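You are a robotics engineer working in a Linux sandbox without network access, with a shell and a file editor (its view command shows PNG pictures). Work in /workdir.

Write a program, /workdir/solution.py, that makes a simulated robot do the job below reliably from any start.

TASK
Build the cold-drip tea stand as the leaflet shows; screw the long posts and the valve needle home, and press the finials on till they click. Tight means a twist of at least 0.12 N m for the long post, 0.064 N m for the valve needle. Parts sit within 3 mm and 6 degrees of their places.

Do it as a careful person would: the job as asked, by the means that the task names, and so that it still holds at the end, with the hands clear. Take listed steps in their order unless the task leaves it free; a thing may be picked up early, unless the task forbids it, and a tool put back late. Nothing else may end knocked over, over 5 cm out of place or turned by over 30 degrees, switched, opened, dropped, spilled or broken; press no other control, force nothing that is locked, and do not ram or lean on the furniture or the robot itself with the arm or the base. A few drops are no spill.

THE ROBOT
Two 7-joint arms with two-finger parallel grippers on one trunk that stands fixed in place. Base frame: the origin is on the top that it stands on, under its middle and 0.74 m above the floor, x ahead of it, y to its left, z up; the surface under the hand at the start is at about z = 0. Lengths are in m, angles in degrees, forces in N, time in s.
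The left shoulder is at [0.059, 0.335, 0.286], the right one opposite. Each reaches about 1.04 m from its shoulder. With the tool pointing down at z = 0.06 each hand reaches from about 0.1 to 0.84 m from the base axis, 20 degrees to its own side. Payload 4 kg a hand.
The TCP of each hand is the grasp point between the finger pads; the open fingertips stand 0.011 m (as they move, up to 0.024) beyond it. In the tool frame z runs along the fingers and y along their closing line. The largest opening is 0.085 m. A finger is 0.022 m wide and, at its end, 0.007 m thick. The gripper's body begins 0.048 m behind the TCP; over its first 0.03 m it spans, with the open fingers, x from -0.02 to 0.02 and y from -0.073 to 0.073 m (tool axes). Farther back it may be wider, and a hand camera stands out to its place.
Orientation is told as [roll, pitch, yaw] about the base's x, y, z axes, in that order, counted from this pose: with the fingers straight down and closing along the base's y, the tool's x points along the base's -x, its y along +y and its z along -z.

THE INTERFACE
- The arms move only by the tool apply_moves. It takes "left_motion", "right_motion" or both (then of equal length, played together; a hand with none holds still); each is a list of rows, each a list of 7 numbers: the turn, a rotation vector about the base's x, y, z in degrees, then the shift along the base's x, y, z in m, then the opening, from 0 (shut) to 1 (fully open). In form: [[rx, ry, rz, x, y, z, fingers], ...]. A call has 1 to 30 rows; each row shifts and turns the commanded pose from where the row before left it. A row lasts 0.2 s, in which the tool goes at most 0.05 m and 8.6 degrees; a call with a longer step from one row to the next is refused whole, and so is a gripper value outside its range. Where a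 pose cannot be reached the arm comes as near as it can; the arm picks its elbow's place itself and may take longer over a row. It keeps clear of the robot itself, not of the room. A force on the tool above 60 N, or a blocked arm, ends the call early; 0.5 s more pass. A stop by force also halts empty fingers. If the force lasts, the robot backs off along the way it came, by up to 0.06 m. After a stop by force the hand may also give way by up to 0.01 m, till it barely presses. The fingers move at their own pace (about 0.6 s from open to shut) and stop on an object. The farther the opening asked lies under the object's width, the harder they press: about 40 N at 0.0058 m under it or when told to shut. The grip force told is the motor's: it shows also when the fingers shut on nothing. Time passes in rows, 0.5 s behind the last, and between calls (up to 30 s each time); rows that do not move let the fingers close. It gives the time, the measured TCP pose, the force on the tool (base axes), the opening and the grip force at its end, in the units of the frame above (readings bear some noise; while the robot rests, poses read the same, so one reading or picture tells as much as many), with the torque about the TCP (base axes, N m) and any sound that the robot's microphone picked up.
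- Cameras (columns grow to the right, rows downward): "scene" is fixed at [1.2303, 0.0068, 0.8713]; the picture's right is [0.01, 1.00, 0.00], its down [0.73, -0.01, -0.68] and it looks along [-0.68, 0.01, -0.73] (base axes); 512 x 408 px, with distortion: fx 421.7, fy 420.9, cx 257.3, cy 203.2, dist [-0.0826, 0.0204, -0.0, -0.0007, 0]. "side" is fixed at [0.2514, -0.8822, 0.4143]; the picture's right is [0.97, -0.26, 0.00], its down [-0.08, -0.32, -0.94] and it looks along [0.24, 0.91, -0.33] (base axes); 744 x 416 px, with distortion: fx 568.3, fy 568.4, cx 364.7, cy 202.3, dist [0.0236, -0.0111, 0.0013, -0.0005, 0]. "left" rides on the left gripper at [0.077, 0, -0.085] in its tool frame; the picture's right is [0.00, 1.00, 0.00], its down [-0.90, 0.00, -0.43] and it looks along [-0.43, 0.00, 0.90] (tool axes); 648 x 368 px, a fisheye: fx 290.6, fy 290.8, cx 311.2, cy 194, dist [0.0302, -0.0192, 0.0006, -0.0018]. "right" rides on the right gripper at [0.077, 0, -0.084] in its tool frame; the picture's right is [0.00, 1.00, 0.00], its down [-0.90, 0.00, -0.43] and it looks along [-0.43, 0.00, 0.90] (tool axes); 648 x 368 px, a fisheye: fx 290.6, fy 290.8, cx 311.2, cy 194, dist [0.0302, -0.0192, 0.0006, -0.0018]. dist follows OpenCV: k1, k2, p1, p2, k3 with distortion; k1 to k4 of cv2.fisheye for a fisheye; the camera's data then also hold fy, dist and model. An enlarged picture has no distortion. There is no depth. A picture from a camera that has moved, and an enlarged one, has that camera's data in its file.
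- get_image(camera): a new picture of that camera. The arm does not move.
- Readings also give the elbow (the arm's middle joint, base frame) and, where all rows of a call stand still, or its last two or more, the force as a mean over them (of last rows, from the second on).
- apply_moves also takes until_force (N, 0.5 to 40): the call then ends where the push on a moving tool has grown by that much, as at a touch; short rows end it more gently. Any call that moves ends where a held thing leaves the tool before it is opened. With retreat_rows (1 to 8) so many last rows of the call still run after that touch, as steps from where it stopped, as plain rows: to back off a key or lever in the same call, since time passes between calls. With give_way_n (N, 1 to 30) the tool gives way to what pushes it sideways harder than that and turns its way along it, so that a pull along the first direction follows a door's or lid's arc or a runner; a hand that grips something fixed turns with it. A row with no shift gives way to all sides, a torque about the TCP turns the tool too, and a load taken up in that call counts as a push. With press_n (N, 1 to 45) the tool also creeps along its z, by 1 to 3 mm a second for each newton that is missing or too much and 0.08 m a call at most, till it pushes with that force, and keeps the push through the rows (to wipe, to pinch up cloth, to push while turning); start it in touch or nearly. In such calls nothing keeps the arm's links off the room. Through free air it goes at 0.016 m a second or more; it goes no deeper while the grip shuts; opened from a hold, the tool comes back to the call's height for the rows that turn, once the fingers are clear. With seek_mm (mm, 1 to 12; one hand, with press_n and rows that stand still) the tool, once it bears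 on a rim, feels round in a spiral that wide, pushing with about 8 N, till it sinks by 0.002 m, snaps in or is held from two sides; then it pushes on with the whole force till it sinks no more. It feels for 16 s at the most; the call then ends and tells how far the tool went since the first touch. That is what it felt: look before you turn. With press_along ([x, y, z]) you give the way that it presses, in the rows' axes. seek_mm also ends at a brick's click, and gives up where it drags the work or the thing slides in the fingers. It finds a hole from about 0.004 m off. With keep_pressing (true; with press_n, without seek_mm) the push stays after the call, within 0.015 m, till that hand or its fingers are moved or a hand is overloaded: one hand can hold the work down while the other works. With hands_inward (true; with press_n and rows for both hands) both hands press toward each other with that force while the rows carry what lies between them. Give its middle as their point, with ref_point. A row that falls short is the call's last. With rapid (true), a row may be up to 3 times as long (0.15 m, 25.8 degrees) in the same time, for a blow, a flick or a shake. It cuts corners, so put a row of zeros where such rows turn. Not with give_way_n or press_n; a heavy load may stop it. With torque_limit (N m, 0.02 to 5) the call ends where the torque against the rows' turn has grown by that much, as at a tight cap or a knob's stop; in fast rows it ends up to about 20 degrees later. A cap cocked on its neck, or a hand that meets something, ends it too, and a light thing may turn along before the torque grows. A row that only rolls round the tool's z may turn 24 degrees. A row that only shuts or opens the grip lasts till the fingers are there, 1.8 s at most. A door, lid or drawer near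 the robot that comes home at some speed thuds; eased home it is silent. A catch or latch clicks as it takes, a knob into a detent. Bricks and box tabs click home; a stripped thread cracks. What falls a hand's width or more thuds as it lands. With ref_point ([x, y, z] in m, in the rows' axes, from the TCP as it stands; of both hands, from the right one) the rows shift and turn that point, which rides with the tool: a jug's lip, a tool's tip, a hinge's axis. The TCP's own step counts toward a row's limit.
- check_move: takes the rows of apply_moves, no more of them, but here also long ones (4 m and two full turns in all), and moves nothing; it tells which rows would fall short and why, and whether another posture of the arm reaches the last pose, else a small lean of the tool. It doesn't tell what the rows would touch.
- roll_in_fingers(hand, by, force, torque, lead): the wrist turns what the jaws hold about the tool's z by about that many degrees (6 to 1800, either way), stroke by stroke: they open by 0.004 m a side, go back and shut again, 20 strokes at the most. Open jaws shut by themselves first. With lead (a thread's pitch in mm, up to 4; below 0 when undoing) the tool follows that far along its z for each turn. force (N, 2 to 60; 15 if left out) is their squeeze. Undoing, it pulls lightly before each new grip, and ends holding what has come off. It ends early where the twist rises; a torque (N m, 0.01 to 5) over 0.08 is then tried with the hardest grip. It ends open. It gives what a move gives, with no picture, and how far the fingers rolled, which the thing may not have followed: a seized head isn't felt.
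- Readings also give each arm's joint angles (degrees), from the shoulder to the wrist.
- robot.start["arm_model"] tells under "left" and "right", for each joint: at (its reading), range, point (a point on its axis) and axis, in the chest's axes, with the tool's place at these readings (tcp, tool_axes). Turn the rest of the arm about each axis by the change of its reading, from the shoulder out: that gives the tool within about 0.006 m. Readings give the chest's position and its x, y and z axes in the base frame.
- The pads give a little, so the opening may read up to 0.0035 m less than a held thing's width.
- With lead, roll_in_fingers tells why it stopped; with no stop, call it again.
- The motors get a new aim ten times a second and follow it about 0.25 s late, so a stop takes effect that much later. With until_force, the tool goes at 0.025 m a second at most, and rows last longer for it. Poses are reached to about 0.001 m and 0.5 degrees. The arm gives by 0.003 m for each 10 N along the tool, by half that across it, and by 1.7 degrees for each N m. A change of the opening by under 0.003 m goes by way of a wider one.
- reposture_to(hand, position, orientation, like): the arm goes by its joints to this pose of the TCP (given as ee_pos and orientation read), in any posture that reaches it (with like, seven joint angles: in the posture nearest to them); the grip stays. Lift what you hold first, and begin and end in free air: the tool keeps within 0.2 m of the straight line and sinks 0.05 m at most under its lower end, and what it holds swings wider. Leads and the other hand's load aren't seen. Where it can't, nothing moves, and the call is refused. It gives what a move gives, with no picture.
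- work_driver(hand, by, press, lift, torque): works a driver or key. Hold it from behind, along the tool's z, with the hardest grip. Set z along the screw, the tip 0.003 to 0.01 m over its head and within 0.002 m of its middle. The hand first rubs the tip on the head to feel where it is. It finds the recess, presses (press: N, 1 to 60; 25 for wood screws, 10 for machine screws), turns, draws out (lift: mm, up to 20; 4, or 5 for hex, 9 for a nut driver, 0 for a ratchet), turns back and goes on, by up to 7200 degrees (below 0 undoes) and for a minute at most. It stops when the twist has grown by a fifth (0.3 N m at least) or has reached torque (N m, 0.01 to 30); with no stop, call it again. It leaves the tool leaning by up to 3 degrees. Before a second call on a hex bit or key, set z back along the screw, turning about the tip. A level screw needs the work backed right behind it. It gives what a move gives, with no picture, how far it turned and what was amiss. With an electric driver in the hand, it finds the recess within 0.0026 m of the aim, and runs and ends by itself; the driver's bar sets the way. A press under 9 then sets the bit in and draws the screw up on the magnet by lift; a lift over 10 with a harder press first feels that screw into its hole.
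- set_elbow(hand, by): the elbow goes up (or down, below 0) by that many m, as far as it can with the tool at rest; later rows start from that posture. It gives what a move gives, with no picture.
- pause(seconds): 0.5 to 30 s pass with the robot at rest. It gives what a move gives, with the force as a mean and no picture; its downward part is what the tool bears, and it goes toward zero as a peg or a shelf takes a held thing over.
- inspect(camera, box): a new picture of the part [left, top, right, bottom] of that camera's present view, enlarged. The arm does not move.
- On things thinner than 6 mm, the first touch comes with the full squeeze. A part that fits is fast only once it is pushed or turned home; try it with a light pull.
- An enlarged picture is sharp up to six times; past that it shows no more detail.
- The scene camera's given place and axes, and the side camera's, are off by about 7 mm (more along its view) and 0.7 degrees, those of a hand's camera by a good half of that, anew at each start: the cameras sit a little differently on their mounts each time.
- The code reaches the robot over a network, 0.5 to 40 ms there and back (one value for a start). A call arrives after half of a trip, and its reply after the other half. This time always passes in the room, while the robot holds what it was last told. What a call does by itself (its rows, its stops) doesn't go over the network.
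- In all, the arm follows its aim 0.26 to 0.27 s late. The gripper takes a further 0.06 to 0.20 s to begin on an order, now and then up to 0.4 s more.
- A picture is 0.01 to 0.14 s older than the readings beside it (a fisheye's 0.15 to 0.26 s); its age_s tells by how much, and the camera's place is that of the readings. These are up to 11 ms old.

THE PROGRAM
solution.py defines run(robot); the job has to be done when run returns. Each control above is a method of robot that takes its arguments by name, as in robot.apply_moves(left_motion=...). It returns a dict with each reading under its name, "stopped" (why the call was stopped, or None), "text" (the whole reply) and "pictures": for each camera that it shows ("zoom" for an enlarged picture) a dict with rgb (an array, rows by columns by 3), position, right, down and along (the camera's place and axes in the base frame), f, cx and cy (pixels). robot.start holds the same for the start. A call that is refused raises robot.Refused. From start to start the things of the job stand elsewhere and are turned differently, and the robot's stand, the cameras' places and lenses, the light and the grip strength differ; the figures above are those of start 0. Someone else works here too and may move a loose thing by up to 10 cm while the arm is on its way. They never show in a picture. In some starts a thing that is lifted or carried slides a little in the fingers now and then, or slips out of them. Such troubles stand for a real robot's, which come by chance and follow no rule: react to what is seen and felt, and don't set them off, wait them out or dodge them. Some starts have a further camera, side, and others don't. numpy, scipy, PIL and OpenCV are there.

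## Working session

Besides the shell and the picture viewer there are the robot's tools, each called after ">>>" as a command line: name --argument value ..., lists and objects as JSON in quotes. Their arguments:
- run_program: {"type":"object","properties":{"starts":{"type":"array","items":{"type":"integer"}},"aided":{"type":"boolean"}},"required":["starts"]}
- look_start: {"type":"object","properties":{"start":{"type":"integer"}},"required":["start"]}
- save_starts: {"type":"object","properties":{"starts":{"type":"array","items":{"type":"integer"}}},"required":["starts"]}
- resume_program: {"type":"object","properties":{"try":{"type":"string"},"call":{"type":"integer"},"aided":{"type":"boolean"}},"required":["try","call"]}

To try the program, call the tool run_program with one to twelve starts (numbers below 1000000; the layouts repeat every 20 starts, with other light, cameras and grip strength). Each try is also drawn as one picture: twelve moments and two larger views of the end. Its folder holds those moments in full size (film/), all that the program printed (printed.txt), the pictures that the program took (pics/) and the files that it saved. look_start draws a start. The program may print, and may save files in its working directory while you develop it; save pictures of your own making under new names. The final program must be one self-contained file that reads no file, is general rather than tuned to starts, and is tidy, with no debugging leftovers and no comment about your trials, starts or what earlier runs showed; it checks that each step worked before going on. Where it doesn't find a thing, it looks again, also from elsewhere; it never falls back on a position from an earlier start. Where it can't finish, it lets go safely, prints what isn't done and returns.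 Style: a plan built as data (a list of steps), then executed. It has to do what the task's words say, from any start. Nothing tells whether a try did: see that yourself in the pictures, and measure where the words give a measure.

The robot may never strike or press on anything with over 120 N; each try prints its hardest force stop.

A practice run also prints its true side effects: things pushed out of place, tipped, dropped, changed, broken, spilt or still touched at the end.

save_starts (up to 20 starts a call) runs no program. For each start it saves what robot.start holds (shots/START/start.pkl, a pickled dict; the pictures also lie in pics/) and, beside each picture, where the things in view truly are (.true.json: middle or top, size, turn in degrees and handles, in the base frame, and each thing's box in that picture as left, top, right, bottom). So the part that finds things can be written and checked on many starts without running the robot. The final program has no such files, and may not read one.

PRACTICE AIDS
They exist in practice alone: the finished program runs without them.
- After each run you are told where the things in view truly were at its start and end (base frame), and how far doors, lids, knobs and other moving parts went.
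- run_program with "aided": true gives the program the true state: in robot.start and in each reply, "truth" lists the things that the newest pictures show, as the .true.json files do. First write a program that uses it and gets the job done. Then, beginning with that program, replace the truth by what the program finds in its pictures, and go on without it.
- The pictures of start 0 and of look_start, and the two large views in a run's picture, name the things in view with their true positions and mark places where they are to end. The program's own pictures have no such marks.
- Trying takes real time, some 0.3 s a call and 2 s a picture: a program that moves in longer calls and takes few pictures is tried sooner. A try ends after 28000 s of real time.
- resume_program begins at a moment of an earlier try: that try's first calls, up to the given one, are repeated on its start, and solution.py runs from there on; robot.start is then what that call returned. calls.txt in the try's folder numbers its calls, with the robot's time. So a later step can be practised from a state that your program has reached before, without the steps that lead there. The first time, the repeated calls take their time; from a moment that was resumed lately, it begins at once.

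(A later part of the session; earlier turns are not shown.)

```bash
cd /workdir; cat src/m5_arm.py src/m6_ways.py
```

```text
# ---------------------------------------------------------------- arms

FELL_SHORT = "it fell short"


class Kinematics:
    """One arm's joints, to foresee how it follows a path of its tool."""

    UPPER_ARM, FOREARM, HAND = 0.42, 0.315, 0.3095
    EASY_RANGE = np.radians([(-165, 165), (-20, 115), (-110, 110), (6, 141), (-120, 120), (12, 114), (-163, 163)])

    def __init__(self, start, hand):
        model = start["arm_model"][hand]
        chest = pose(np.array(start["chest axes"]).T, start["chest position"])
        self.zero = np.radians(model["at"])
        self.points = apply(chest, model["point"])
        self.shoulder = self.points[1]
        self.axes = unit(np.array(model["axis"]) @ chest[:3, :3].T)
        self.tool = chest @ pose(Rotation.from_matrix(np.array(model["tool_axes"]).T).as_matrix(), model["tcp"])
        self.twists = np.zeros((7, 4, 4))
        self.twists[:, :3, :3] = np.cross(np.eye(3), self.axes[:, None])
        self.twists[:, :3, 3] = np.cross(self.points, self.axes)
        self.squares = self.twists @ self.twists

    def forward(self, joints):
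        """The tool's pose, and a point on and the direction of each joint's axis."""
        q = (joints - self.zero)[:, None, None]
        links = np.eye(4) + np.sin(q) * self.twists + (1 - np.cos(q)) * self.squares
        for k in range(1, 7):
            links[k] = links[k - 1] @ links[k]
        points = np.einsum("kij,kj->ki", links[:, :3, :3], self.points) + links[:, :3, 3]
        return links[6] @ self.tool, points, np.einsum("kij,kj->ki", links[:, :3, :3], self.axes)

    def step(self, joints, goal):
        """The least change of the joints towards goal, and how far off the tool was."""
        tool, points, axes = self.forward(joints)
        spin = goal[:3, :3] @ tool[:3, :3].T
        error = np.r_[goal[:3, 3] - tool[:3, 3], 0.15 * (spin - spin.T)[[2, 0, 1], [1, 2, 0]]]
        slopes = np.c_[np.cross(axes, tool[:3, 3] - points), 0.3 * axes].T
        return slopes.T @ np.linalg.solve(slopes @ slopes.T + 1e-4 * np.eye(6), error), np.linalg.norm(error)

    def trace(self, joints, path):
        """The joints at each pose of the path, or None if the arm would not get through."""
        low = np.minimum(self.EASY_RANGE[:, 0], joints - 0.02)
        high = np.maximum(self.EASY_RANGE[:, 1], joints + 0.02)
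        postures = []
        for goal in path:
            for _ in range(4):
                change, error = self.step(joints, goal)
                joints = joints + change
                if error < 0.01:
                    break
            if error > 0.01 or np.any(joints < low) or np.any(joints > high):
                return None
            postures.append(joints)
        return postures

    def bones(self, joints):
        """Points along the arm's middle line, from the upper arm to the wrist."""
        chain = self.forward(joints)[1][2:6]
        return np.concatenate([np.linspace(a, b, 4)[1:] for a, b in itertools.pairwise(chain)])

    def strain(self, tool):
        """How hard it is for the arm to hold its tool so; infinite where it cannot."""
        to_wrist = tool[:3, 3] - self.HAND * tool[:3, 2] - self.shoulder
        span = np.linalg.norm(to_wrist)
        if not 0.26 < span < 0.727:
            return np.inf
        out = to_wrist / span
        along = (self.UPPER_ARM ** 2 - self.FOREARM ** 2 + span ** 2) / (2 * span)
        elbow = along * out + np.sqrt(self.UPPER_ARM ** 2 - along ** 2) * unit(UP - out[2] * out)
        forearm, way = unit(to_wrist - elbow), tool[:3, 2]
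        bend = angle(forearm, way)
        roll = angle(way - forearm * (way @ forearm), forearm * (elbow @ forearm) - elbow)
        spin = angle(tool[:3, 0], forearm - way * (way @ forearm))
        if not 14 < bend < 114 or roll > 115:
            return np.inf
        return (span + 25 * max(span - 0.68, 0.3 - span, 0) + max(bend - 104, 28 - bend, 0) / 8
                + max(roll - 60, 0) / 40 + max(spin - 125, 0) / 25)


class Arm:
    """One arm with its hand and camera; tool is the pose that it measures, aim the one it has with nothing pushing."""

    HOME_JOINTS = np.radians([-17, 16, 0, 72, 0, 92, 0])
    GIVE = 0.35 * MM  # how far the aim lies beyond the tool for each newton of a push

    def __init__(self, robot, hand):
        self.robot, self.hand = robot, hand
        self.side = 1 if hand == "left" else -1
        self.model, self.camera, self.lens = Kinematics(robot.start, hand), Camera(), robot.start["pictures"][hand]
        self.read(robot.start)
        self.aim, self.opening = self.tool, WIDEST
        self.lens_pose = inverse(self.tool) @ camera_pose(self.lens)
        self.load = self.held = self.gripped_at = None
        self.clicked = False
        self.home = self.model.forward(self.HOME_JOINTS)[0]

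    def call(self, control, **arguments):
        try:
            reply = getattr(self.robot, control)(**arguments)
        except self.robot.Refused as refusal:
            raise Trouble(f"the robot refused a call ({refusal})") from None
        self.clicked |= any(sound in str(reply.get("heard")) for sound in ("snap", "click"))
        return reply

    def read(self, reply):
        def reading(name):
            return reply[f"{self.hand}_{name}"]

        axes = Rotation.from_euler("xyz", reading("orientation"), degrees=True).as_matrix()
        self.tool = pose(axes, reading("ee_pos")) @ DOWN
        self.joints = np.radians(reading("joint angles"))
        self.width, self.force = reading("grip_width"), np.array(reading("force"))

    @property
    def azimuth(self):
        return heading(self.aim @ DOWN)

    @property
    def roll(self):
        """How far the wrist is rolled about the tool's z from the middle of its range, in degrees."""
        return np.degrees(self.joints[6]) * np.sign(self.model.axes[6] @ self.model.tool[:3, 2])

    def cloud(self):
        return tool_cloud(self.width, self.load.shape, self.held) if self.load else tool_cloud(self.opening)

    def is_home(self):
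        return distance(self.aim, self.home) < 5 * MM

    def motion(self, path):
        """The rows for a path, as the argument of apply_moves or check_move."""
        opening = min(self.opening / WIDEST, 1)
        return {f"{self.hand}_motion": [np.r_[turn_between(a, b), b[:3, 3] - a[:3, 3], opening].tolist()
                                        for a, b in itertools.pairwise([self.aim, *path])]}

    def can_follow(self, path):
        """Asks the robot whether it reaches every pose of the path."""
        every = len(path) // 29 + 1
        reply = self.call("check_move", **self.motion([*path[every - 1:-1:every], path[-1]]))
        return "fall short" not in reply["text"]

    def follow(self, path, **options):
        """Moves through the poses, one a row; returns why the robot stopped early, or None."""
        for first in range(0, len(path), 30):
            stopped = self.play(path[first:first + 30], **options)
            astray = distance(self.tool, self.aim) > 0.011 or np.linalg.norm(turn_between(self.tool, self.aim)) > 3
            if astray and not stopped and "press_n" not in options:
                stopped = self.play(glide(self.aim, self.tool)[:30]) or FELL_SHORT
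                self.aim = self.tool
            if stopped:
                return stopped
        return None

    def play(self, path, **options):
        """The same for a path that takes one call."""
        reply = self.call("apply_moves", **self.motion(path), **options)
        self.read(reply)
        stopped = reply["stopped"]
        if stopped and "on the row's line" in stopped:
            self.aim = min(glide_through([self.aim, *path], 0.4 * MM), key=lambda p: distance(p, self.tool))
        elif stopped:
            self.aim = self.tool
        elif "press_n" in options:
            self.aim = moved(path[-1], UP * (self.tool[2, 3] - path[-1][2, 3] - self.GIVE * self.force[2]))
        else:
            self.aim = path[-1]
        if self.load and (self.width < 4 * MM or "left the tool" in str(stopped)):
            self.load.lose()
            self.load = None
            raise Trouble("it slipped out of the fingers")
        return stopped

    def travel(self, path, **options):
        """Follows a path through free air, and comes to rest."""
        stopped = self.follow([*path, path[-1]], **options)
        if stopped == FELL_SHORT and distance(self.tool, path[-1]) < 0.07:
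            stopped = self.follow(glide(self.aim, path[-1], 0.02))
        if stopped and (stopped != FELL_SHORT or distance(self.tool, path[-1]) > 0.015):
            raise Trouble(f"the {self.hand} arm did not get through ({stopped})")

    def rise_to(self, height):
        """Goes straight up to that height, or as far as the arm reaches."""
        path = glide(self.aim, moved(self.aim, UP * max(height - self.aim[2, 3], 0)), 0.01)
        while len(path) > 3 and self.model.trace(self.joints, path) is None:
            path.pop()
        if height > self.aim[2, 3]:
            self.travel(path)

    def creep(self, *goals, force=4.0, step=0.005):
        """Goes slowly through the goals till it feels a push; returns whether it did."""
        return bool(self.follow(glide_through([self.aim, *goals], step), until_force=force))

    def home_in(self, first, *goals, **options):
        """The same, making up at the first goal for most of what the tool is off its aim."""
        if self.creep(first):
            return True
        self.aim = moved(self.aim, 0.6 * (self.tool - self.aim)[:3, 3])
        return self.creep(*goals, **options)

    def press(self, force, **options):
        """Pushes straight down with that force; returns why the robot stopped, or None."""
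        return self.follow([self.aim] * 5, press_n=force, press_along=[0, 0, -1], **options)

    def twist(self, degrees, pace, force, torque):
        """Pushes along the tool and turns it clockwise; returns how far, and whether the torque was reached."""
        start = self.tool
        path = [self.aim @ turn("z", max(a, 0)) for a in np.arange(-3 * pace, degrees + 0.1, pace)[:30]]
        stopped = self.follow(path, press_n=force, torque_limit=torque)
        return (heading(inverse(start) @ self.tool) + 60) % 360 - 60, "torque grew" in str(stopped)

    def grip(self, part):
        """Shuts the fingers; returns whether they hold the part, else opens them again."""
        opening, self.opening = self.opening, 0.0
        self.follow([self.aim] * 2)
        if abs(self.width - part.width + MM) < 4 * MM:
            self.load, self.gripped_at = part, self.tool
        else:
            self.let_go(opening)
        return self.load is part

    def let_go(self, opening=None):
        """Opens the fingers, and eases any push of the arm."""
        self.load, self.opening = None, opening or min(self.width + 0.012, WIDEST)
        self.follow([self.tool] * 2)
        self.aim = self.tool

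    def unwind(self):
        """At home, brings the elbow and the wrist back to the middle of their ranges."""
        if np.abs(self.joints - self.HOME_JOINTS).max() > np.radians(20):
            angles = Rotation.from_matrix((self.home @ DOWN)[:3, :3]).as_euler("xyz", degrees=True)
            self.read(self.call("reposture_to", hand=self.hand, position=self.home[:3, 3].tolist(),
                                orientation=angles.tolist(), like=np.degrees(self.HOME_JOINTS).tolist()))
            self.aim = self.tool

    def look(self, point, radius):
        """An enlarged picture of what lies within radius of the point."""
        seen = apply(inverse(self.tool @ self.lens_pose), point)
        focal, size = self.lens["f"], np.array(self.lens["rgb"].shape[1::-1])
        half = np.clip(focal * np.arctan(radius / np.linalg.norm(seen)), 60, 200)
        centre = unit(seen[:2]) * np.radians(angle(seen, UP)) * focal + [self.lens["cx"], self.lens["cy"]]
        centre = np.clip(centre, [half, 30], size - [half, 30])
        extent = np.minimum(half, np.minimum(centre, size - centre))
        reply = self.call("inspect", camera=self.hand, box=np.r_[centre - extent, centre + extent].tolist())
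        picture = dict(reply["pictures"]["zoom"], position=(self.tool @ self.lens_pose)[:3, 3])
        return View(picture, self.camera, self.tool, self.width)
# ---------------------------------------------------------------- ways and grasps

STANDOFF = 0.065
CRUISE = 0.15


def cheapest(options, *surcharges):
    """Yields the options, given as (cost, option), by rising cost; surcharges are worked out only as needed."""
    heap = sorted((cost, k, 0, option) for k, (cost, option) in enumerate(options) if cost < np.inf)
    while heap:
        cost, k, stage, option = heapq.heappop(heap)
        if stage == len(surcharges):
            yield cost, option
            continue
        cost += surcharges[stage](option)
        if cost < np.inf:
            heapq.heappush(heap, (cost, k, stage + 1, option))


def column(foot, height, step=0.02):
    """Poses from height above foot down to it."""
    return [moved(foot, UP * z) for z in np.linspace(height, 0, int(height / step) + 2)]


def ways(start, goal, cruise):
    """Paths from start to goal that rise, cross over and come down, the plainest first."""
    a, b = start[:3, 3], goal[:3, 3]
    swing = unit(np.cross(start[:3, 2], goal[:3, 2])) * np.radians(angle(start[:3, 2], goal[:3, 2]))
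    twist = heading(inverse(nudged(start, np.r_[0, 0, 0, swing])) @ goal)
    across, near = unit(np.cross(UP, b - a)), np.linalg.norm((b - a)[:2]) < 0.08
    levels = [0.0] * int(near) + [cruise] + [z for z in (0.24, 0.3, 0.36, 0.42, 0.48) if z > cruise + 0.02] + [0.0]
    bends = [(0, 1, 0), (0.35, 1, 0), (0, 0.65, 0), (0.35, 0.65, 0), (0.3, 0.7, 0.15), (0.3, 0.7, -0.15)]
    for level, (first, last, aside), spin in itertools.product(levels, bends, (twist, twist - 360 * np.sign(twist))):
        vias = [(np.maximum(a + s * (b - a), [-np.inf, -np.inf, level]) + aside * across, s) for s in (first, last)]
        path, degrees = [], abs(spin) + np.degrees(np.linalg.norm(swing))
        for (p, s), (q, t) in itertools.pairwise([(a, 0), *vias, (b, 1)]):
            count = int(np.ceil(max(np.linalg.norm(q - p) / 0.04, degrees * (t - s) / 8) - 1e-6))
            for share in np.linspace(0, 1, count + 1)[bool(not path):] if count else ():
                done = s + share * (t - s)
                path.append(nudged(start @ turn("z", spin * done), np.r_[p + share * (q - p) - a, swing * done]))
        yield spin, path or [goal]


class Room:
    """The things that an arm has to keep clear of; it may come nearer to them by slack."""

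    FAR = 0.02

    def __init__(self, things, slack=0.0):
        self.things, self.slack = things, slack
        corners = [apply(thing.pose, thing.shape.hull) for thing in things]
        self.low = np.array([c.min(0) - t.margin for c, t in zip(corners, things)]) - 1.5 * self.FAR
        self.high = np.array([c.max(0) + t.margin for c, t in zip(corners, things)]) + 1.5 * self.FAR

    def gaps(self, points, radii, extra=0.0):
        """For each thing near the balls: how much room is left between them and it."""
        points, radii = points.reshape(-1, 3), np.broadcast_to(radii, points.shape[:-1]).ravel()
        low, high = self.low - extra, self.high + extra
        for k in np.flatnonzero(np.all((low < points.max(0)) & (high > points.min(0)), 1)):
            thing, near = self.things[k], np.flatnonzero(points[:, 2] < high[k, 2])
            near = near[np.all((points[near] > low[k]) & (points[near] < high[k]), 1)]
            if len(near):
                gaps = thing.shape.gap(apply(inverse(thing.pose), points[near])) - radii[near]
                yield gaps.min() - thing.margin + self.slack

    def clearance(self, poses, cloud):
        return list(self.gaps(np.array([apply(p, cloud[:, :3]) for p in poses]), cloud[:, 3]))

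    def crowding(self, poses, cloud):
        """A cost that grows as the cloud, at these poses, comes near to things; infinite if it meets one."""
        gaps = np.array(self.clearance(poses, cloud))
        return np.inf if np.any(gaps < 0) else np.sum(np.maximum(1 - gaps / 0.015, 0) ** 2)

    def route(self, model, joints, start, goal, cloud, then=(), accept=None):
        """A free path to goal from which the arm can go on through the poses then, and its last joints."""
        cruise = CRUISE - min(np.min(cloud[:, :3] @ p[2, :3]) for p in (start, goal))
        ends = [min(self.clearance([p], cloud), default=self.FAR) - 2 * MM for p in (start, goal)]
        stuck = {}
        for spin, path in ways(start, goal, cruise):
            if stuck.get(spin, 0) > 7:
                continue
            postures = model.trace(joints, [*path, *then])
            if postures is None:
                stuck[spin] = stuck.get(spin, 0) + 1
            elif self.passes(model, [start, *path], postures, cloud, ends) and (not accept or accept([*path, *then])):
                return path, postures[-1]
        return None

    def passes(self, model, path, postures, cloud, ends):
        """Whether hand and arm keep a safe gap all along; near the ends the gap there is enough."""
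        points = np.array([apply(p, cloud[:, :3]) for p in path])
        points = np.concatenate([points, (points[1:] + points[:-1]) / 2])
        safe = 0.015
        for end, gap in zip((points[0], points[len(path) - 1]), ends):
            safe = np.minimum(safe, gap + 0.2 * np.linalg.norm(points - end, axis=2))
        bones = np.array([model.bones(joints) for joints in postures[::2] + postures[-1:]])
        return (all(gap > 0 for gap in self.gaps(points, cloud[:, 3] + safe))
                and all(gap > 0 for gap in self.gaps(bones, 0.055, extra=0.04)))


@dataclass
class Grasp:
    """A way to take a part: its pose (spun to suit), its pose in the tool's frame, and the fingers' opening."""
    place: np.ndarray
    held: np.ndarray
    opening: float
    tilt: float
    from_home: bool = False  # whether the arm has to set out from home

    @property
    def tool(self):
        return self.place @ inverse(self.held)


@cache
def pad_places(name, tilt, up):
    """For a hand that leans by tilt from the part's axis: its axes, the places of its TCP that hold, and how well.

    up is the direction in the part's frame that points up as it is put down.
    """
    width, low, high, lowest = np.array(GRIPS[name]) * MM
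    tip, axes, hull = fingertip(width), (turn("y", tilt) @ DOWN)[:3, :3], SHAPES[name].hull
    tcp = np.insert(cells((-0.012, low - 0.02), (0.0121, high + 0.03), 0.0005).reshape(-1, 2)[::3], 1, 0, 1)
    tcp -= (tip - 0.008) * axes[:, 2]
    on_pad = (UP * np.linspace(low, high, 24)[:, None] - tcp[:, None]) @ axes
    touching = (np.abs(on_pad[..., 0]) < PAD_HALF_WIDTH - 2 * MM) & (np.abs(on_pad[..., 2] - tip + 0.016) < 0.016)
    contact, share = touching.mean(1) * (high - low), touching / (touching.sum(1, keepdims=True) + 1e-6)
    floor = lowest if up[2] > 0.9 else np.min(hull @ up) + 2 * MM
    fits = ((contact > min(4 * MM, 0.6 * (high - low)))
            & (np.min(hull @ axes[:, 2]) - tcp @ axes[:, 2] > -PALM)
            & (tcp @ up + np.min(finger_ends(width) @ axes.T @ up) > floor))
    merit = (np.minimum(contact / min(0.028, high - low), 1)
             - np.sum(share * (25 * np.abs(on_pad[..., 0]) + 0.3 * (on_pad[..., 2] > tip - 3 * MM)), 1))
    return pose(axes), tcp[fits], merit[fits]


def grasps(part, tilts, up, table):
    """Yields (cost, Grasp) for hands that lean by the tilts from the part's axis, from all sides."""
    width, low, high, _ = np.array(GRIPS[part.name]) * MM
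    level = np.degrees(np.arctan2(part.pose[2, 1], part.pose[2, 0]))
    spins = (0, 180) if part.name == "shelf" else level + np.arange(0, 360, 15)
    ends = (1, -1) if high - low > 0.05 and part.tilt > 30 else (1,)
    for tilt in tilts:
        axes, tcp, merit = pad_places(part.name, tilt, tuple(np.round(up, 3)))
        for spin, spare in itertools.product(spins, (0.018, 0.01)):
            place, opening = part.pose @ turn("z", spin), min(width + spare, WIDEST)
            tool = place @ axes
            lean = angle(tool[:3, 2], -UP)
            if lean > 58 or not len(tcp):
                continue
            tips = np.concatenate([finger_ends(width), finger_ends(opening)]) @ tool[:3, :3].T
            tips = apply(place, tcp)[:, None] + tips
            clear = np.all(tips[..., 2] > MAT_TOP * (table.inset(tips[..., :2]) > -3 * MM) + 1.5 * MM, 1)
            for end in ends if clear.any() else ():
                best = np.where(clear, merit + end * tcp[:, 2], -np.inf).argmax()
                cost = (lean + abs(tilt)) / 35 + 2 * (1 - merit[best]) + 2 * abs(tool[2, 1])
                yield (cost + 0.7 * (spare < 0.015) + 0.5 * (end < 0),
                       Grasp(place, inverse(moved(axes, tcp[best])), opening, tilt))


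def viewpoints(arm, target, azimuth, reach, side, slant=0):
    """Yields (cost, tool pose) from which the camera sees the target from about that far, that side and aslant."""
    outward = unit((target - arm.model.shoulder) * [1, 1, 0])
    for lean, spin, extra in itertools.product((0, 15, -15, 30, 45), (0, 25, -25, 50, -50), (0, 0.06, 0.15)):
        axes = turn(np.cross(outward, UP), lean) @ turn("z", azimuth + side + spin) @ DOWN @ turn("y", -slant)
        tool = shift(*target) @ axes @ shift(-0.04, 0, 0.085 - reach - extra)
        yield abs(lean) / 20 + abs(spin) / 30 + extra * 12 + arm.model.strain(tool), tool
```

```bash
cd /workdir; cat src/m7_cell.py src/m8_handle.py
```

```text
# ---------------------------------------------------------------- the work place

SEARCH_ORDER = ("plinth", "shelf", "dripper", "spreader", "needle", "coaster", "long post", "beaker", "lid",
                "short post", "strainer", "tank", "finial")
FAR_STATIONS = ((0.4, -90), (0.29, 0), (0.31, 90))
NEAR_STATIONS = ((0.17, 90), (0.17, 0), (0.17, -90))
STUDY_STATIONS = ((0.2, 0), (0.21, 70, 25), (0.21, 170, 25))


class Bench:
    """What is known of the work place, and how the arms get about in it and look at it."""

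    def __init__(self, robot):
        self.arms = [Arm(robot, hand) for hand in HANDS]
        self.table = self.leaflet = None
        self.loose, self.built = [], []
        self.fixtures = [Thing("mast", np.eye(4)),
                         *(Thing("pillar", shift(*arm.model.shoulder[:2])) for arm in self.arms)]

    def things(self):
        """All that is known to stand on the table."""
        carried = [arm.load for arm in self.arms]
        return [t for t in (self.leaflet, *self.loose, *self.built, *self.fixtures)
                if t and t.score and t not in carried]

    def near(self, part, reach):
        """The loose parts within reach of the part, which is the first of them."""
        gaps = {thing: np.linalg.norm(thing.middle - part.middle) for thing in self.loose if thing.score}
        return sorted((thing for thing in gaps if gaps[thing] < reach), key=gaps.get)

    def room(self, arm, without=None, others_home=True, slack=0.0):
        """What the arm has to keep clear of."""
        things = [t for t in self.things() if t is not without] + (self.table.things if self.table else [])
        for other in self.arms:
            if other is not arm:
                joints = other.HOME_JOINTS if others_home else other.joints
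                hand = apply(other.model.forward(joints)[0], thinned(hand_cloud(85)[:, :3], 0.07))
                things += [Thing("joint", shift(*p), margin=0.01) for p in (*other.model.bones(joints), *hand)]
        return Room(things, slack)

    def move(self, arm, goal, then=()):
        """Takes the arm to goal by a free way, if there is one from which it can go on through the poses then."""
        room = self.room(arm, others_home=False)
        route = room.route(arm.model, arm.joints, arm.aim, goal, arm.cloud(), then, arm.can_follow)
        if route:
            arm.travel(route[0])
        return bool(route)

    def park(self, arm):
        """Takes the arm home, where it is clear of the work."""
        goals = [arm.home @ turn("z", spin) for spin in (0, 90, -90, 180)]
        if not arm.is_home() and not any(self.move(arm, goal) for goal in goals):
            arm.creep(moved(arm.aim, UP * 0.05))
            if not any(self.move(arm, goal) for goal in goals):
                raise Trouble(f"the {arm.hand} arm finds no way home")
        arm.unwind()

    def make_way_for(self, arm):
        for other in self.arms:
            if other is not arm:
                self.park(other)

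    def view(self, arm, target, radius, tools):
        """A picture of the target from the best of the tool's poses, or None if the arm gets to none."""
        room, cloud = self.room(arm), arm.cloud() + [0, 0, 0, 0.015]
        options = cheapest(tools, lambda tool: room.crowding([tool], cloud))
        for _, tool in itertools.islice(options, 12):
            self.make_way_for(arm)
            if self.move(arm, tool):
                return arm.look(target, radius)
        return None

    def views(self, arm, target, radius, stations, azimuth):
        """Pictures of the target from those of the stations (distance, turn, slant) that the arm gets to."""
        views = (self.view(arm, target, radius, viewpoints(arm, target, azimuth, *station)) for station in stations)
        return [view for view in views if view]

    def overview(self, round_):
        """Pictures of the whole work area, taken from other places in each round."""
        views = []
        for arm in sorted(self.arms, key=Arm.is_home):
            arm.opening = WIDEST if arm.aim[2, 3] > 0.3 else arm.opening
            azimuth, y = ((180, 0.18), (20, 0.12), (100, 0.26))[round_]
            for x in (0.2, 0.46, 0.72):
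                views += self.views(arm, np.array([x, y * arm.side, 0]), 1.0, [(0.445, 0)], azimuth * arm.side)
        return views

    def get_bearings(self, names):
        """Finds the mat, the leaflet and the plinth, calibrates the hands' cameras on it, and finds the parts."""
        for arm in self.arms:
            arm.rise_to(0.37)
        views = []
        for round_ in range(3):
            views += self.overview(round_)
            for arm in self.arms:
                arm.camera.mat_colour = mat_colour([view for view in views if view.camera is arm.camera])
            self.table, self.leaflet = Table(views), find_leaflet(views)
            place, score = self.search(views, *WORK_AREA, step=0.006).find("plinth", reach=0.02)
            plinth = Thing("plinth", place)
            if self.leaflet and score > 0.15 and all(self.calibrate_on(arm, plinth, FAR_STATIONS) for arm in self.arms):
                break
        else:
            raise Trouble("the plinth or the leaflet is not to be seen")
        for view in views:
            view.mask_hand()
        self.table, self.leaflet = Table(views), find_leaflet(views) or self.leaflet
        self.loose = [plinth, *(Thing(name, score=0.0) for name in names if name != "plinth")]
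        self.take_stock(views)
        for part in self.loose:
            part.known = part.score > SURE and part.stands_plainly
            if part.known and part.name == "needle":
                self.fixtures.append(Thing("holder", standing(part.pose[:3, 3])))

    def calibrate_on(self, arm, plinth, stations):
        """Learns how the arm's camera sits on its mount; returns whether it saw the plinth well enough."""
        views = self.views(arm, plinth.pose[:3, 3], 0.14, stations, heading(arm.home @ DOWN))
        if len(views) < 2:
            return False
        place = calibrate(arm.camera, views, best_shift(plinth.shape, views[:1], plinth.pose, np.eye(3), 0.02))
        if place is not None:
            plinth.pose = place
        return place is not None

    def search(self, views, low, high, step=0.004, known=()):
        """A search of that region, which leaves out the leaflet, the stand and the known things."""
        search = Search(views, self.table, low, high, step, [(t.shape, t.pose) for t in self.built])
        for thing in filter(None, (self.leaflet, *self.built, *known)):
            search.claim(thing)
        return search

    def take_stock(self, views=()):
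        """Finds the loose parts that are lost or were moved, looking from more and more places."""
        views = list(views)
        for round_ in range(3):
            if round_ or not views:
                views += self.overview(round_)
            lost = [part for part in self.loose
                    if round_ == 2 or part.score <= SURE or colour_fit(part.shape, views, part.pose) < 0.15]
            search = self.search(views, *WORK_AREA, known=[part for part in self.loose if part not in lost])
            search.assign(sorted(lost, key=lambda part: SEARCH_ORDER.index(part.name)), 0.5 * SURE)
            for part in lost:
                if 0 < part.score <= (SURE if part.tilt < 6 else PLAIN):
                    self.study(part)
            if all(part.score for part in self.loose):
                return

    def study(self, part):
        """Looks at a part closely from three sides to tell how it lies, or that it is gone."""
        views = []
        for arm in sorted(self.arms, key=lambda arm: np.linalg.norm(arm.model.shoulder - part.middle)
                          + 0.3 * arm.is_home()):
            if len(views) < 2:
                views += self.views(arm, part.middle, part.shape.reach + 0.04, STUDY_STATIONS, arm.azimuth)
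        others = [thing for thing in self.loose if thing is not part and thing.score > SURE]
        spot, half = part.middle[:2], max(0.04, part.shape.reach)
        part.lose()
        if views:
            place, score = self.search(views, spot - half, spot + half, 0.002, others).study(part.name)
            if score > SURE:
                part.pose, part.score, part.known = place, score, True

    def confirm(self, arm, part):
        """Measures a part's place from just above it; returns whether it is there."""
        view = arm.look(part.middle, part.shape.reach + 0.02)
        screens = [(t.shape, t.pose) for t in self.things()
                   if t is not part and t.name in GRIPS and np.linalg.norm(t.middle - part.middle) < 0.2]
        give = 0 if part.tilt < 1 else 3
        place = best_shift(part.shape, [view], part.pose, np.eye(3), 0.008, screens)
        fit = fit_pose(part.shape, [view], place, [2, 2, 0.3, give, give, 2], screens=screens,
                       spreads=(2, 1.5, 1, 0.6, 0.4))
        part.known = certainty(part.shape, [view], fit) > SURE
        if part.known:
            part.pose = fit.place
        return part.known

    def candidates(self, name):
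        """The loose parts of that kind of which it is clear how they lie."""
        parts = [part for part in self.loose if part.name == name]
        for last in (False, True):
            if not all(part.score for part in parts):
                self.take_stock()
            for part in parts:
                if part.score and not any(twin.known for twin in parts):
                    self.study(part)
            known = [part for part in parts if part.known]
            if known and (last or all(part.score for part in parts)):
                return known
        raise Trouble("it is not to be seen")

    def free_spots(self, part, lie, suits):
        """Some places on the bare mat where the part could be set down with the axes lie: (cost, pose)."""
        lie = settled(part.shape, lie @ shift(*-part.shape.middle), MAT_TOP)
        room = Room([thing for thing in self.things() if thing is not part])
        body = apply(lie, part.shape.hull)
        cloud = np.c_[body, np.full(len(body), 0.008 if part.name == "plinth" else 0.018)]
        rim = cv2.convexHull(np.float32(body[:, :2]))
        under = cells(body.min(0)[:2] - 0.004, body.max(0)[:2] + 0.004, 0.003).reshape(-1, 2)
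        under = at_height(under[[cv2.pointPolygonTest(rim, tuple(p), True) > -0.004 for p in under]], MAT_TOP + MM)

        def blocked(place):
            points = apply(place, under)
            own = part.shape.gap(apply(inverse(part.pose), points)) < 0.012
            return 0 if np.all(self.table.is_bare(points[:, :2]) | own) else np.inf

        spots = cells(*WORK_AREA, 0.015).reshape(-1, 2)
        spots = spots[self.table.inset(spots) > 0.02]
        yaws = range(0, 360 if lie[2, 2] < 0.9 else 180 if part.name in OBLONG else 1, 15)
        options = [(8 * np.linalg.norm(spot - [0.42, 0]), standing([*spot, 0], yaw)) for spot in spots for yaw in yaws]
        found = []
        for cost, place in cheapest(options, blocked, lambda place: 2 * room.crowding([place], cloud)):
            fresh = all(distance(place, other) > 0.04 or angle(place[:3, 0], other[:3, 0]) > 25 for _, other in found)
            if fresh and suits(place @ lie):
                found.append((cost, place))
            if len(found) == (8 if len(yaws) == 1 else 20):
                break
        return [(cost, place @ lie) for cost, place in found]
# ---------------------------------------------------------------- handling parts

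UPRIGHT_TILTS = (0, 10, -10, 20, -20, 30, -30)
STEEP_TILTS = (40, -40, 50, -50, 60, -60, 70, -70)
LYING_TILTS = (50, -50, 70, -70, 90, -90, 110, -110, 135, -135)
SET_DOWN_RISE = 0.04
GRASP_SLACK = 2 * MM  # how far a real grasp may differ from the planned one


def ways_to_lie(part):
    """The axes with which the part may be set down, each with the hand's leans from the part's axis.

    The plinth is held by its low ring, for which the hand leans as little as it can.
    """
    if part.name == "plinth":
        return [(np.eye(4), (tilt, -tilt)) for tilt in (0, 5, 10)]
    lying = [(turn("y", tilt), LYING_TILTS) for tilt in (90, -90) if part.tilt > 45]
    return [(np.eye(4), UPRIGHT_TILTS + STEEP_TILTS), *lying]


def hovers(tool, rise):
    """Poses above a seat, (cost, pose); those aside from it let the camera see past the held part."""
    back = -unit(tool[:3, 0] * [1, 1, 0])
    return [(cost, moved(tool, UP * rise + back * aside)) for cost, aside in ((0, 0.04), (0.5, 0.02), (1.2, 0))]


def upright(place, position):
    """The pose at that position, turned the least so that its z is vertical."""
    lean = unit(np.cross(place[:3, 2], UP)) * np.radians(angle(place[:3, 2], UP))
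    return nudged(place, np.r_[position - place[:3, 3], lean])


def spun(targets, name):
    """The targets, (cost, pose), in all turns about the vertical that make no difference to the part."""
    return [(cost, place @ turn("z", spin)) for cost, place in targets
            for spin in range(0, 360, 360 if place[2, 2] < 0.9 else 180 if name in OBLONG else 15)]


def anywhere(place):
    return True


class Handler(Bench):
    """Picks parts up, carries them and sets them down."""

    def placings(self, arm, room, part, held, targets, rise):
        """Yields (cost, (tool pose, hover pose)) with which the arm could put the part on one of the targets."""
        hands = np.concatenate([tool_cloud(part.width), tool_cloud(part.width + 0.012)])
        loaded = tool_cloud(part.width, part.shape, held) + [0, 0, 0, 3 * MM]
        tools = [(cost, place @ inverse(held)) for cost, place in targets]
        tools = [(cost + arm.model.strain(tool) + min(arm.model.strain(moved(tool, UP * STANDOFF)), 4) / 2, tool)
                 for cost, tool in tools]
        options = [(cost + extra + arm.model.strain(hover), (tool, hover))
                   for cost, tool in tools if cost < np.inf for extra, hover in hovers(tool, rise)]
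        return cheapest(options, lambda o: room.crowding([o[0], moved(o[0], UP * rise / 2)], hands),
                        lambda o: room.crowding([moved(o[0], UP * rise), o[1]], loaded))

    def way_to_place(self, arm, room, joints, start, part, held, targets, rise, accept=None):
        """The way on which the arm can carry the part from start to above a target, and the tool's pose there."""
        cloud = tool_cloud(part.width, part.shape, held)
        best = itertools.islice(self.placings(arm, room, part, held, targets, rise), 24)
        best = sorted(best, key=lambda b: b[0] + np.linalg.norm(turn_between(start, b[1][0])) / 300)
        for _, (tool, hover) in best[:10]:
            route = room.route(arm.model, joints, start, hover, cloud, column(tool, rise), accept)
            if route:
                return route[0], tool
        return None

    def way_for_load(self, arm, targets, rise):
        """The same for what the arm holds now."""
        return self.way_to_place(arm, self.room(arm, slack=GRASP_SLACK), arm.joints, arm.aim, arm.load, arm.held,
                                 targets, rise, arm.can_follow)

    def choose_grasp(self, parts, tilts, targets, rise):
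        """The best (arm, part, grasp) for taking one of the parts to one of the targets, or None."""
        rooms = {(arm, part): self.room(arm, without=part) for arm in self.arms for part in parts}
        options, placing_costs, dead_ends = [], {}, Counter()
        for part in parts if targets else ():
            for cost, grasp in grasps(part, tilts, targets[0][1][2, :3], self.table):
                options += [(cost + arm.model.strain(grasp.tool) + arm.model.strain(moved(grasp.tool, UP * STANDOFF))
                             + np.linalg.norm(turn_between(arm.aim, grasp.tool)) / 300 + 0.3 * arm.is_home(),
                             (arm, part, grasp))
                            for arm in self.arms]

        def picking(option):
            arm, part, grasp = option
            cloud, poses = tool_cloud(grasp.opening), column(grasp.tool, STANDOFF)
            if dead_ends[arm, grasp.tilt] > 3:
                return np.inf
            if min(part.shape.gap(apply(inverse(part.pose) @ p, cloud[:, :3])).min() for p in poses) < 0:
                return np.inf
            return rooms[arm, part].crowding(poses, cloud)

        def placing(option):
            arm, part, grasp = option
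            key = (arm, grasp.tilt, *np.round(grasp.held[:3, 3] / 0.002))
            if key not in placing_costs:
                best = self.placings(arm, rooms[arm, part], part, grasp.held, targets, rise)
                placing_costs[key] = next(best, (np.inf,))[0]
            return placing_costs[key]

        def leads_there(arm, part, grasp, joints, start):
            above, down = moved(grasp.tool, UP * STANDOFF), column(grasp.tool, STANDOFF)
            route = self.room(arm).route(arm.model, joints, start, above, tool_cloud(grasp.opening), down + down[::-1])
            return route and self.way_to_place(arm, rooms[arm, part], route[1], above, part, grasp.held, targets, rise)

        for _, (arm, part, grasp) in itertools.islice(cheapest(options, placing, picking), 24):
            if leads_there(arm, part, grasp, arm.joints, arm.aim):
                return arm, part, grasp
            if not arm.is_home() and leads_there(arm, part, grasp, arm.HOME_JOINTS, arm.home):
                return arm, part, replace(grasp, from_home=True)
            dead_ends[arm, grasp.tilt] += 1
        return None

    def take_hold(self, arm, part, grasp):
        """Closes the fingers on the part; returns False where a closer look calls for another grasp."""
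        self.make_way_for(arm)
        if grasp.from_home:
            self.park(arm)
        arm.opening, spin = grasp.opening, inverse(part.pose) @ grasp.place
        if not self.move(arm, moved(grasp.tool, UP * STANDOFF), column(grasp.tool, STANDOFF)):
            self.park(arm)
            raise Trouble("there is no way to it")
        if not self.confirm(arm, part):
            return False
        tool = part.pose @ spin @ inverse(grasp.held)
        if self.room(arm, without=part).crowding(column(tool, STANDOFF), tool_cloud(grasp.opening)) == np.inf:
            return False
        arm.clicked = False
        if arm.home_in(moved(tool, UP * 0.04), tool) and arm.tool[2, 3] > tool[2, 3] + 2.5 * MM:
            self.back_off(arm, part)
            raise Trouble("the fingers met something")
        if not arm.grip(part):
            arm.rise_to(tool[2, 3] + STANDOFF)
            part.known = False
            raise Trouble("the fingers did not close on it")
        arm.held = inverse(arm.tool) @ part.pose @ spin
        arm.held[1, 3] -= apply(arm.held, part.waist)[1]
        return True

    def back_off(self, arm, part):
        """After the fingers met something on their way to the part: notes a low peg, and finds all near it anew."""
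        for side in (-1, 1):
            tip = apply(arm.tool, [0, side * (arm.width / 2 + 4 * MM), fingertip(arm.width)])
            if tip[2] < MAT_TOP + 0.016:
                self.fixtures.append(Thing("peg", shift(*tip) @ shift(z=-0.012), margin=0.0))
        arm.rise_to(arm.aim[2, 3] + STANDOFF)
        self.park(arm)
        for thing in self.near(part, 0.2):
            thing.lose()
        self.take_stock()

    def pick(self, arm, part, grasp):
        """Takes the part and lifts it; returns False where a closer look calls for another grasp."""
        if not self.take_hold(arm, part, grasp):
            return False
        if part.name == "shelf" and 1.5 * MAT_TOP < part.pose[2, 3] < 3 * MAT_TOP:
            self.fixtures.append(Thing("rails", moved(part.pose, -UP * 0.01), part.shape, margin=0.0))
        elif part.name == "long post" and part.tilt < 10 and part.pose[2, 3] < 2 * MAT_TOP:
            self.fixtures.append(Thing("peg", part.pose))
        clear = moved(arm.aim, UP * (0.012 + max(MAT_TOP - apply(part.pose, part.shape.hull)[:, 2].min(), 0)))
        inward = self.room_inward(arm, clear)
        arm.travel(glide(arm.aim, clear, 0.004)
                   + glide_through([clear, moved(clear, inward), moved(arm.aim, inward + UP * STANDOFF)], 0.02))
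        return True

    def room_inward(self, arm, start):
        """A free shift that takes the load off the table's edge, or the heavy plinth nearer to the shoulder."""
        room, cloud = self.room(arm), arm.cloud() + [0, 0, 0, 4 * MM]
        way, length = self.table.off_the_brink(arm.load.middle[:2])
        if arm.load.name == "plinth":
            way = (arm.model.shoulder - start[:3, 3]) * [1, 1, 0]
            length = np.linalg.norm(way) - 0.6

        def is_free(offset):
            poses = column(moved(start, offset), STANDOFF)[::-1]
            return room.crowding(poses, cloud) < np.inf and arm.model.trace(arm.joints, poses)

        return [np.zeros(3), *itertools.takewhile(is_free, np.outer(np.arange(0.01, length, 0.01), unit(way)))][-1]

    def hover(self, arm, targets, rise):
        """Carries the load near one of the targets and measures it there; returns that target and the picture."""
        shape = arm.load.shape
        for _ in range(2):
            held, way = arm.held, self.way_for_load(arm, targets, rise)
            if not way:
                raise Trouble("there is no way to its place")
            arm.travel(way[0])
            target = way[1] @ held
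            view = arm.look(apply(target, shape.middle) + UP * rise / 2, max(0.11, shape.reach + 0.02))
            self.measure_load(arm, view)
            if distance(held, arm.held) < 0.005 and angle(held[:3, 2], arm.held[:3, 2]) < 5:
                break
        return target, view

    def measure_load(self, arm, view):
        """Measures how the load sits in the fingers, where it may have slid down or swung."""
        shape, believed, across = arm.load.shape, arm.tool @ arm.held, arm.tool[:3, 1]
        pads = arm.tool @ shift(z=fingertip(arm.width) - 0.012)
        whole = edges_in_view(view, shape, believed).distinct_length().sum() + 0.04

        def trial(swing, slide, doubt):
            """The best fit after that swing and up to that slide, and how much speaks for it."""
            start = moved(pads @ turn("y", swing) @ inverse(pads) @ believed, -UP * slide / 2)
            start = best_shift(shape, [view], start, (UP * slide / 0.036, across / 8), 0.018)
            fit = fit_pose(shape, [view], start, [1, 1, 2 if slide else 1, 0.7, 3 if swing else 1, 0.5],
                           pads, spreads=(2, 1.5, 1, 0.6, 0.4))
            aside = apply(fit.place - start, arm.load.waist)[:2]
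            return fit.evidence / whole - doubt - np.sum((aside / 0.006) ** 2), fit

        trials = [trial(0, 0, 0)]
        if trials[0][0] < 0.35:
            trials += [trial(0, 0.012, 0.08), trial(0, 0.036, 0.1)]
        if max(merit for merit, _ in trials) < 0.22 and shape.reach > 0.02:
            trials += [trial(swing * way, 0.036, 0.2) for swing in (6, 12, 19, 27, 36, 46, 58) for way in (1, -1)]
        _, fit = max(trials, key=lambda trial: trial[0])
        if fit.quality > 0.45:
            arm.held = inverse(arm.tool) @ fit.place

    def set_down(self, arm, targets):
        """Sets the load down on one of the targets on the mat."""
        part = arm.load
        target, _ = self.hover(arm, targets, SET_DOWN_RISE)
        tool = target @ inverse(arm.held)
        arm.creep(moved(tool, UP * SET_DOWN_RISE))
        part.pose = settled(part.shape, moved(target, self.lower(arm, tool) - tool[:3, 3]), MAT_TOP)
        part.known = part.stands_plainly

    def lower(self, arm, tool):
        """Lowers the load till it rests, about where the hand is at that pose; returns where the hand let go."""
        weight = max(-arm.force[2], 0)
        if not arm.creep(moved(tool, UP * 0.008)):
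            arm.creep(moved(tool, -UP * 0.012), force=weight + 3, step=0.002)
        position = arm.tool[:3, 3]
        arm.let_go()
        arm.rise_to(position[2] + STANDOFF)
        return position

    def put_back(self, arm):
        """Sets the load down on the mat in whatever way its grasp allows, or else where it was taken from."""
        part, above = arm.load, moved(arm.gripped_at, UP * STANDOFF)
        for lie, _ in ways_to_lie(part):
            spots = spun(self.free_spots(part, lie, anywhere), part.name)
            if self.way_for_load(arm, spots, SET_DOWN_RISE):
                return self.set_down(arm, spots)
        if distance(arm.aim, arm.gripped_at) > STANDOFF and not self.move(arm, above):
            raise Trouble("there is no place to set it down")
        part.pose, part.known = arm.gripped_at @ arm.held, False
        self.lower(arm, arm.gripped_at)

    def reposition(self, part, suits=anywhere):
        """Moves the part to where it is easier to take; if it has proved to be hemmed in, a neighbour instead."""
        neighbours = self.near(part, 0.09)[1:] if part.hemmed_in else []
        part.hemmed_in = not (self.move_part(part, suits) or any(self.move_part(other) for other in neighbours))
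        if part.hemmed_in:
            for arm in self.arms:
                self.park(arm)
            part.known = False
            raise Trouble("no hand can take it")

    def move_part(self, part, suits=anywhere):
        """Sets the part down in the middle of the mat: upright, or else on its side, ready to be stood up.

        Returns whether there is a grasp for that.
        """
        room = self.room(self.arms[0], without=part)

        def can_be_raised(place):
            if distance(place, part.pose) < 0.04 and angle(place[:3, 2], part.pose[:3, 2]) < 25:
                return False
            return any(min(arm.model.strain(grasp.tool) + arm.model.strain(moved(grasp.tool, UP * STANDOFF))
                           for arm in self.arms) < 3
                       and room.crowding(column(grasp.tool, STANDOFF), tool_cloud(grasp.opening) + [0, 0, 0, MM]) < 9
                       for _, grasp in grasps(Thing(part.name, place), (50, -50, 60), UP, self.table))

        for lie, tilts in ways_to_lie(part):
            spots = spun(self.free_spots(part, lie, suits if lie[2, 2] > 0.9 else can_be_raised), part.name)
            choice = self.choose_grasp([part], tilts, spots, SET_DOWN_RISE)
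            if choice:
                if self.pick(*choice):
                    self.set_down(choice[0], spots)
                return True
        return False
```

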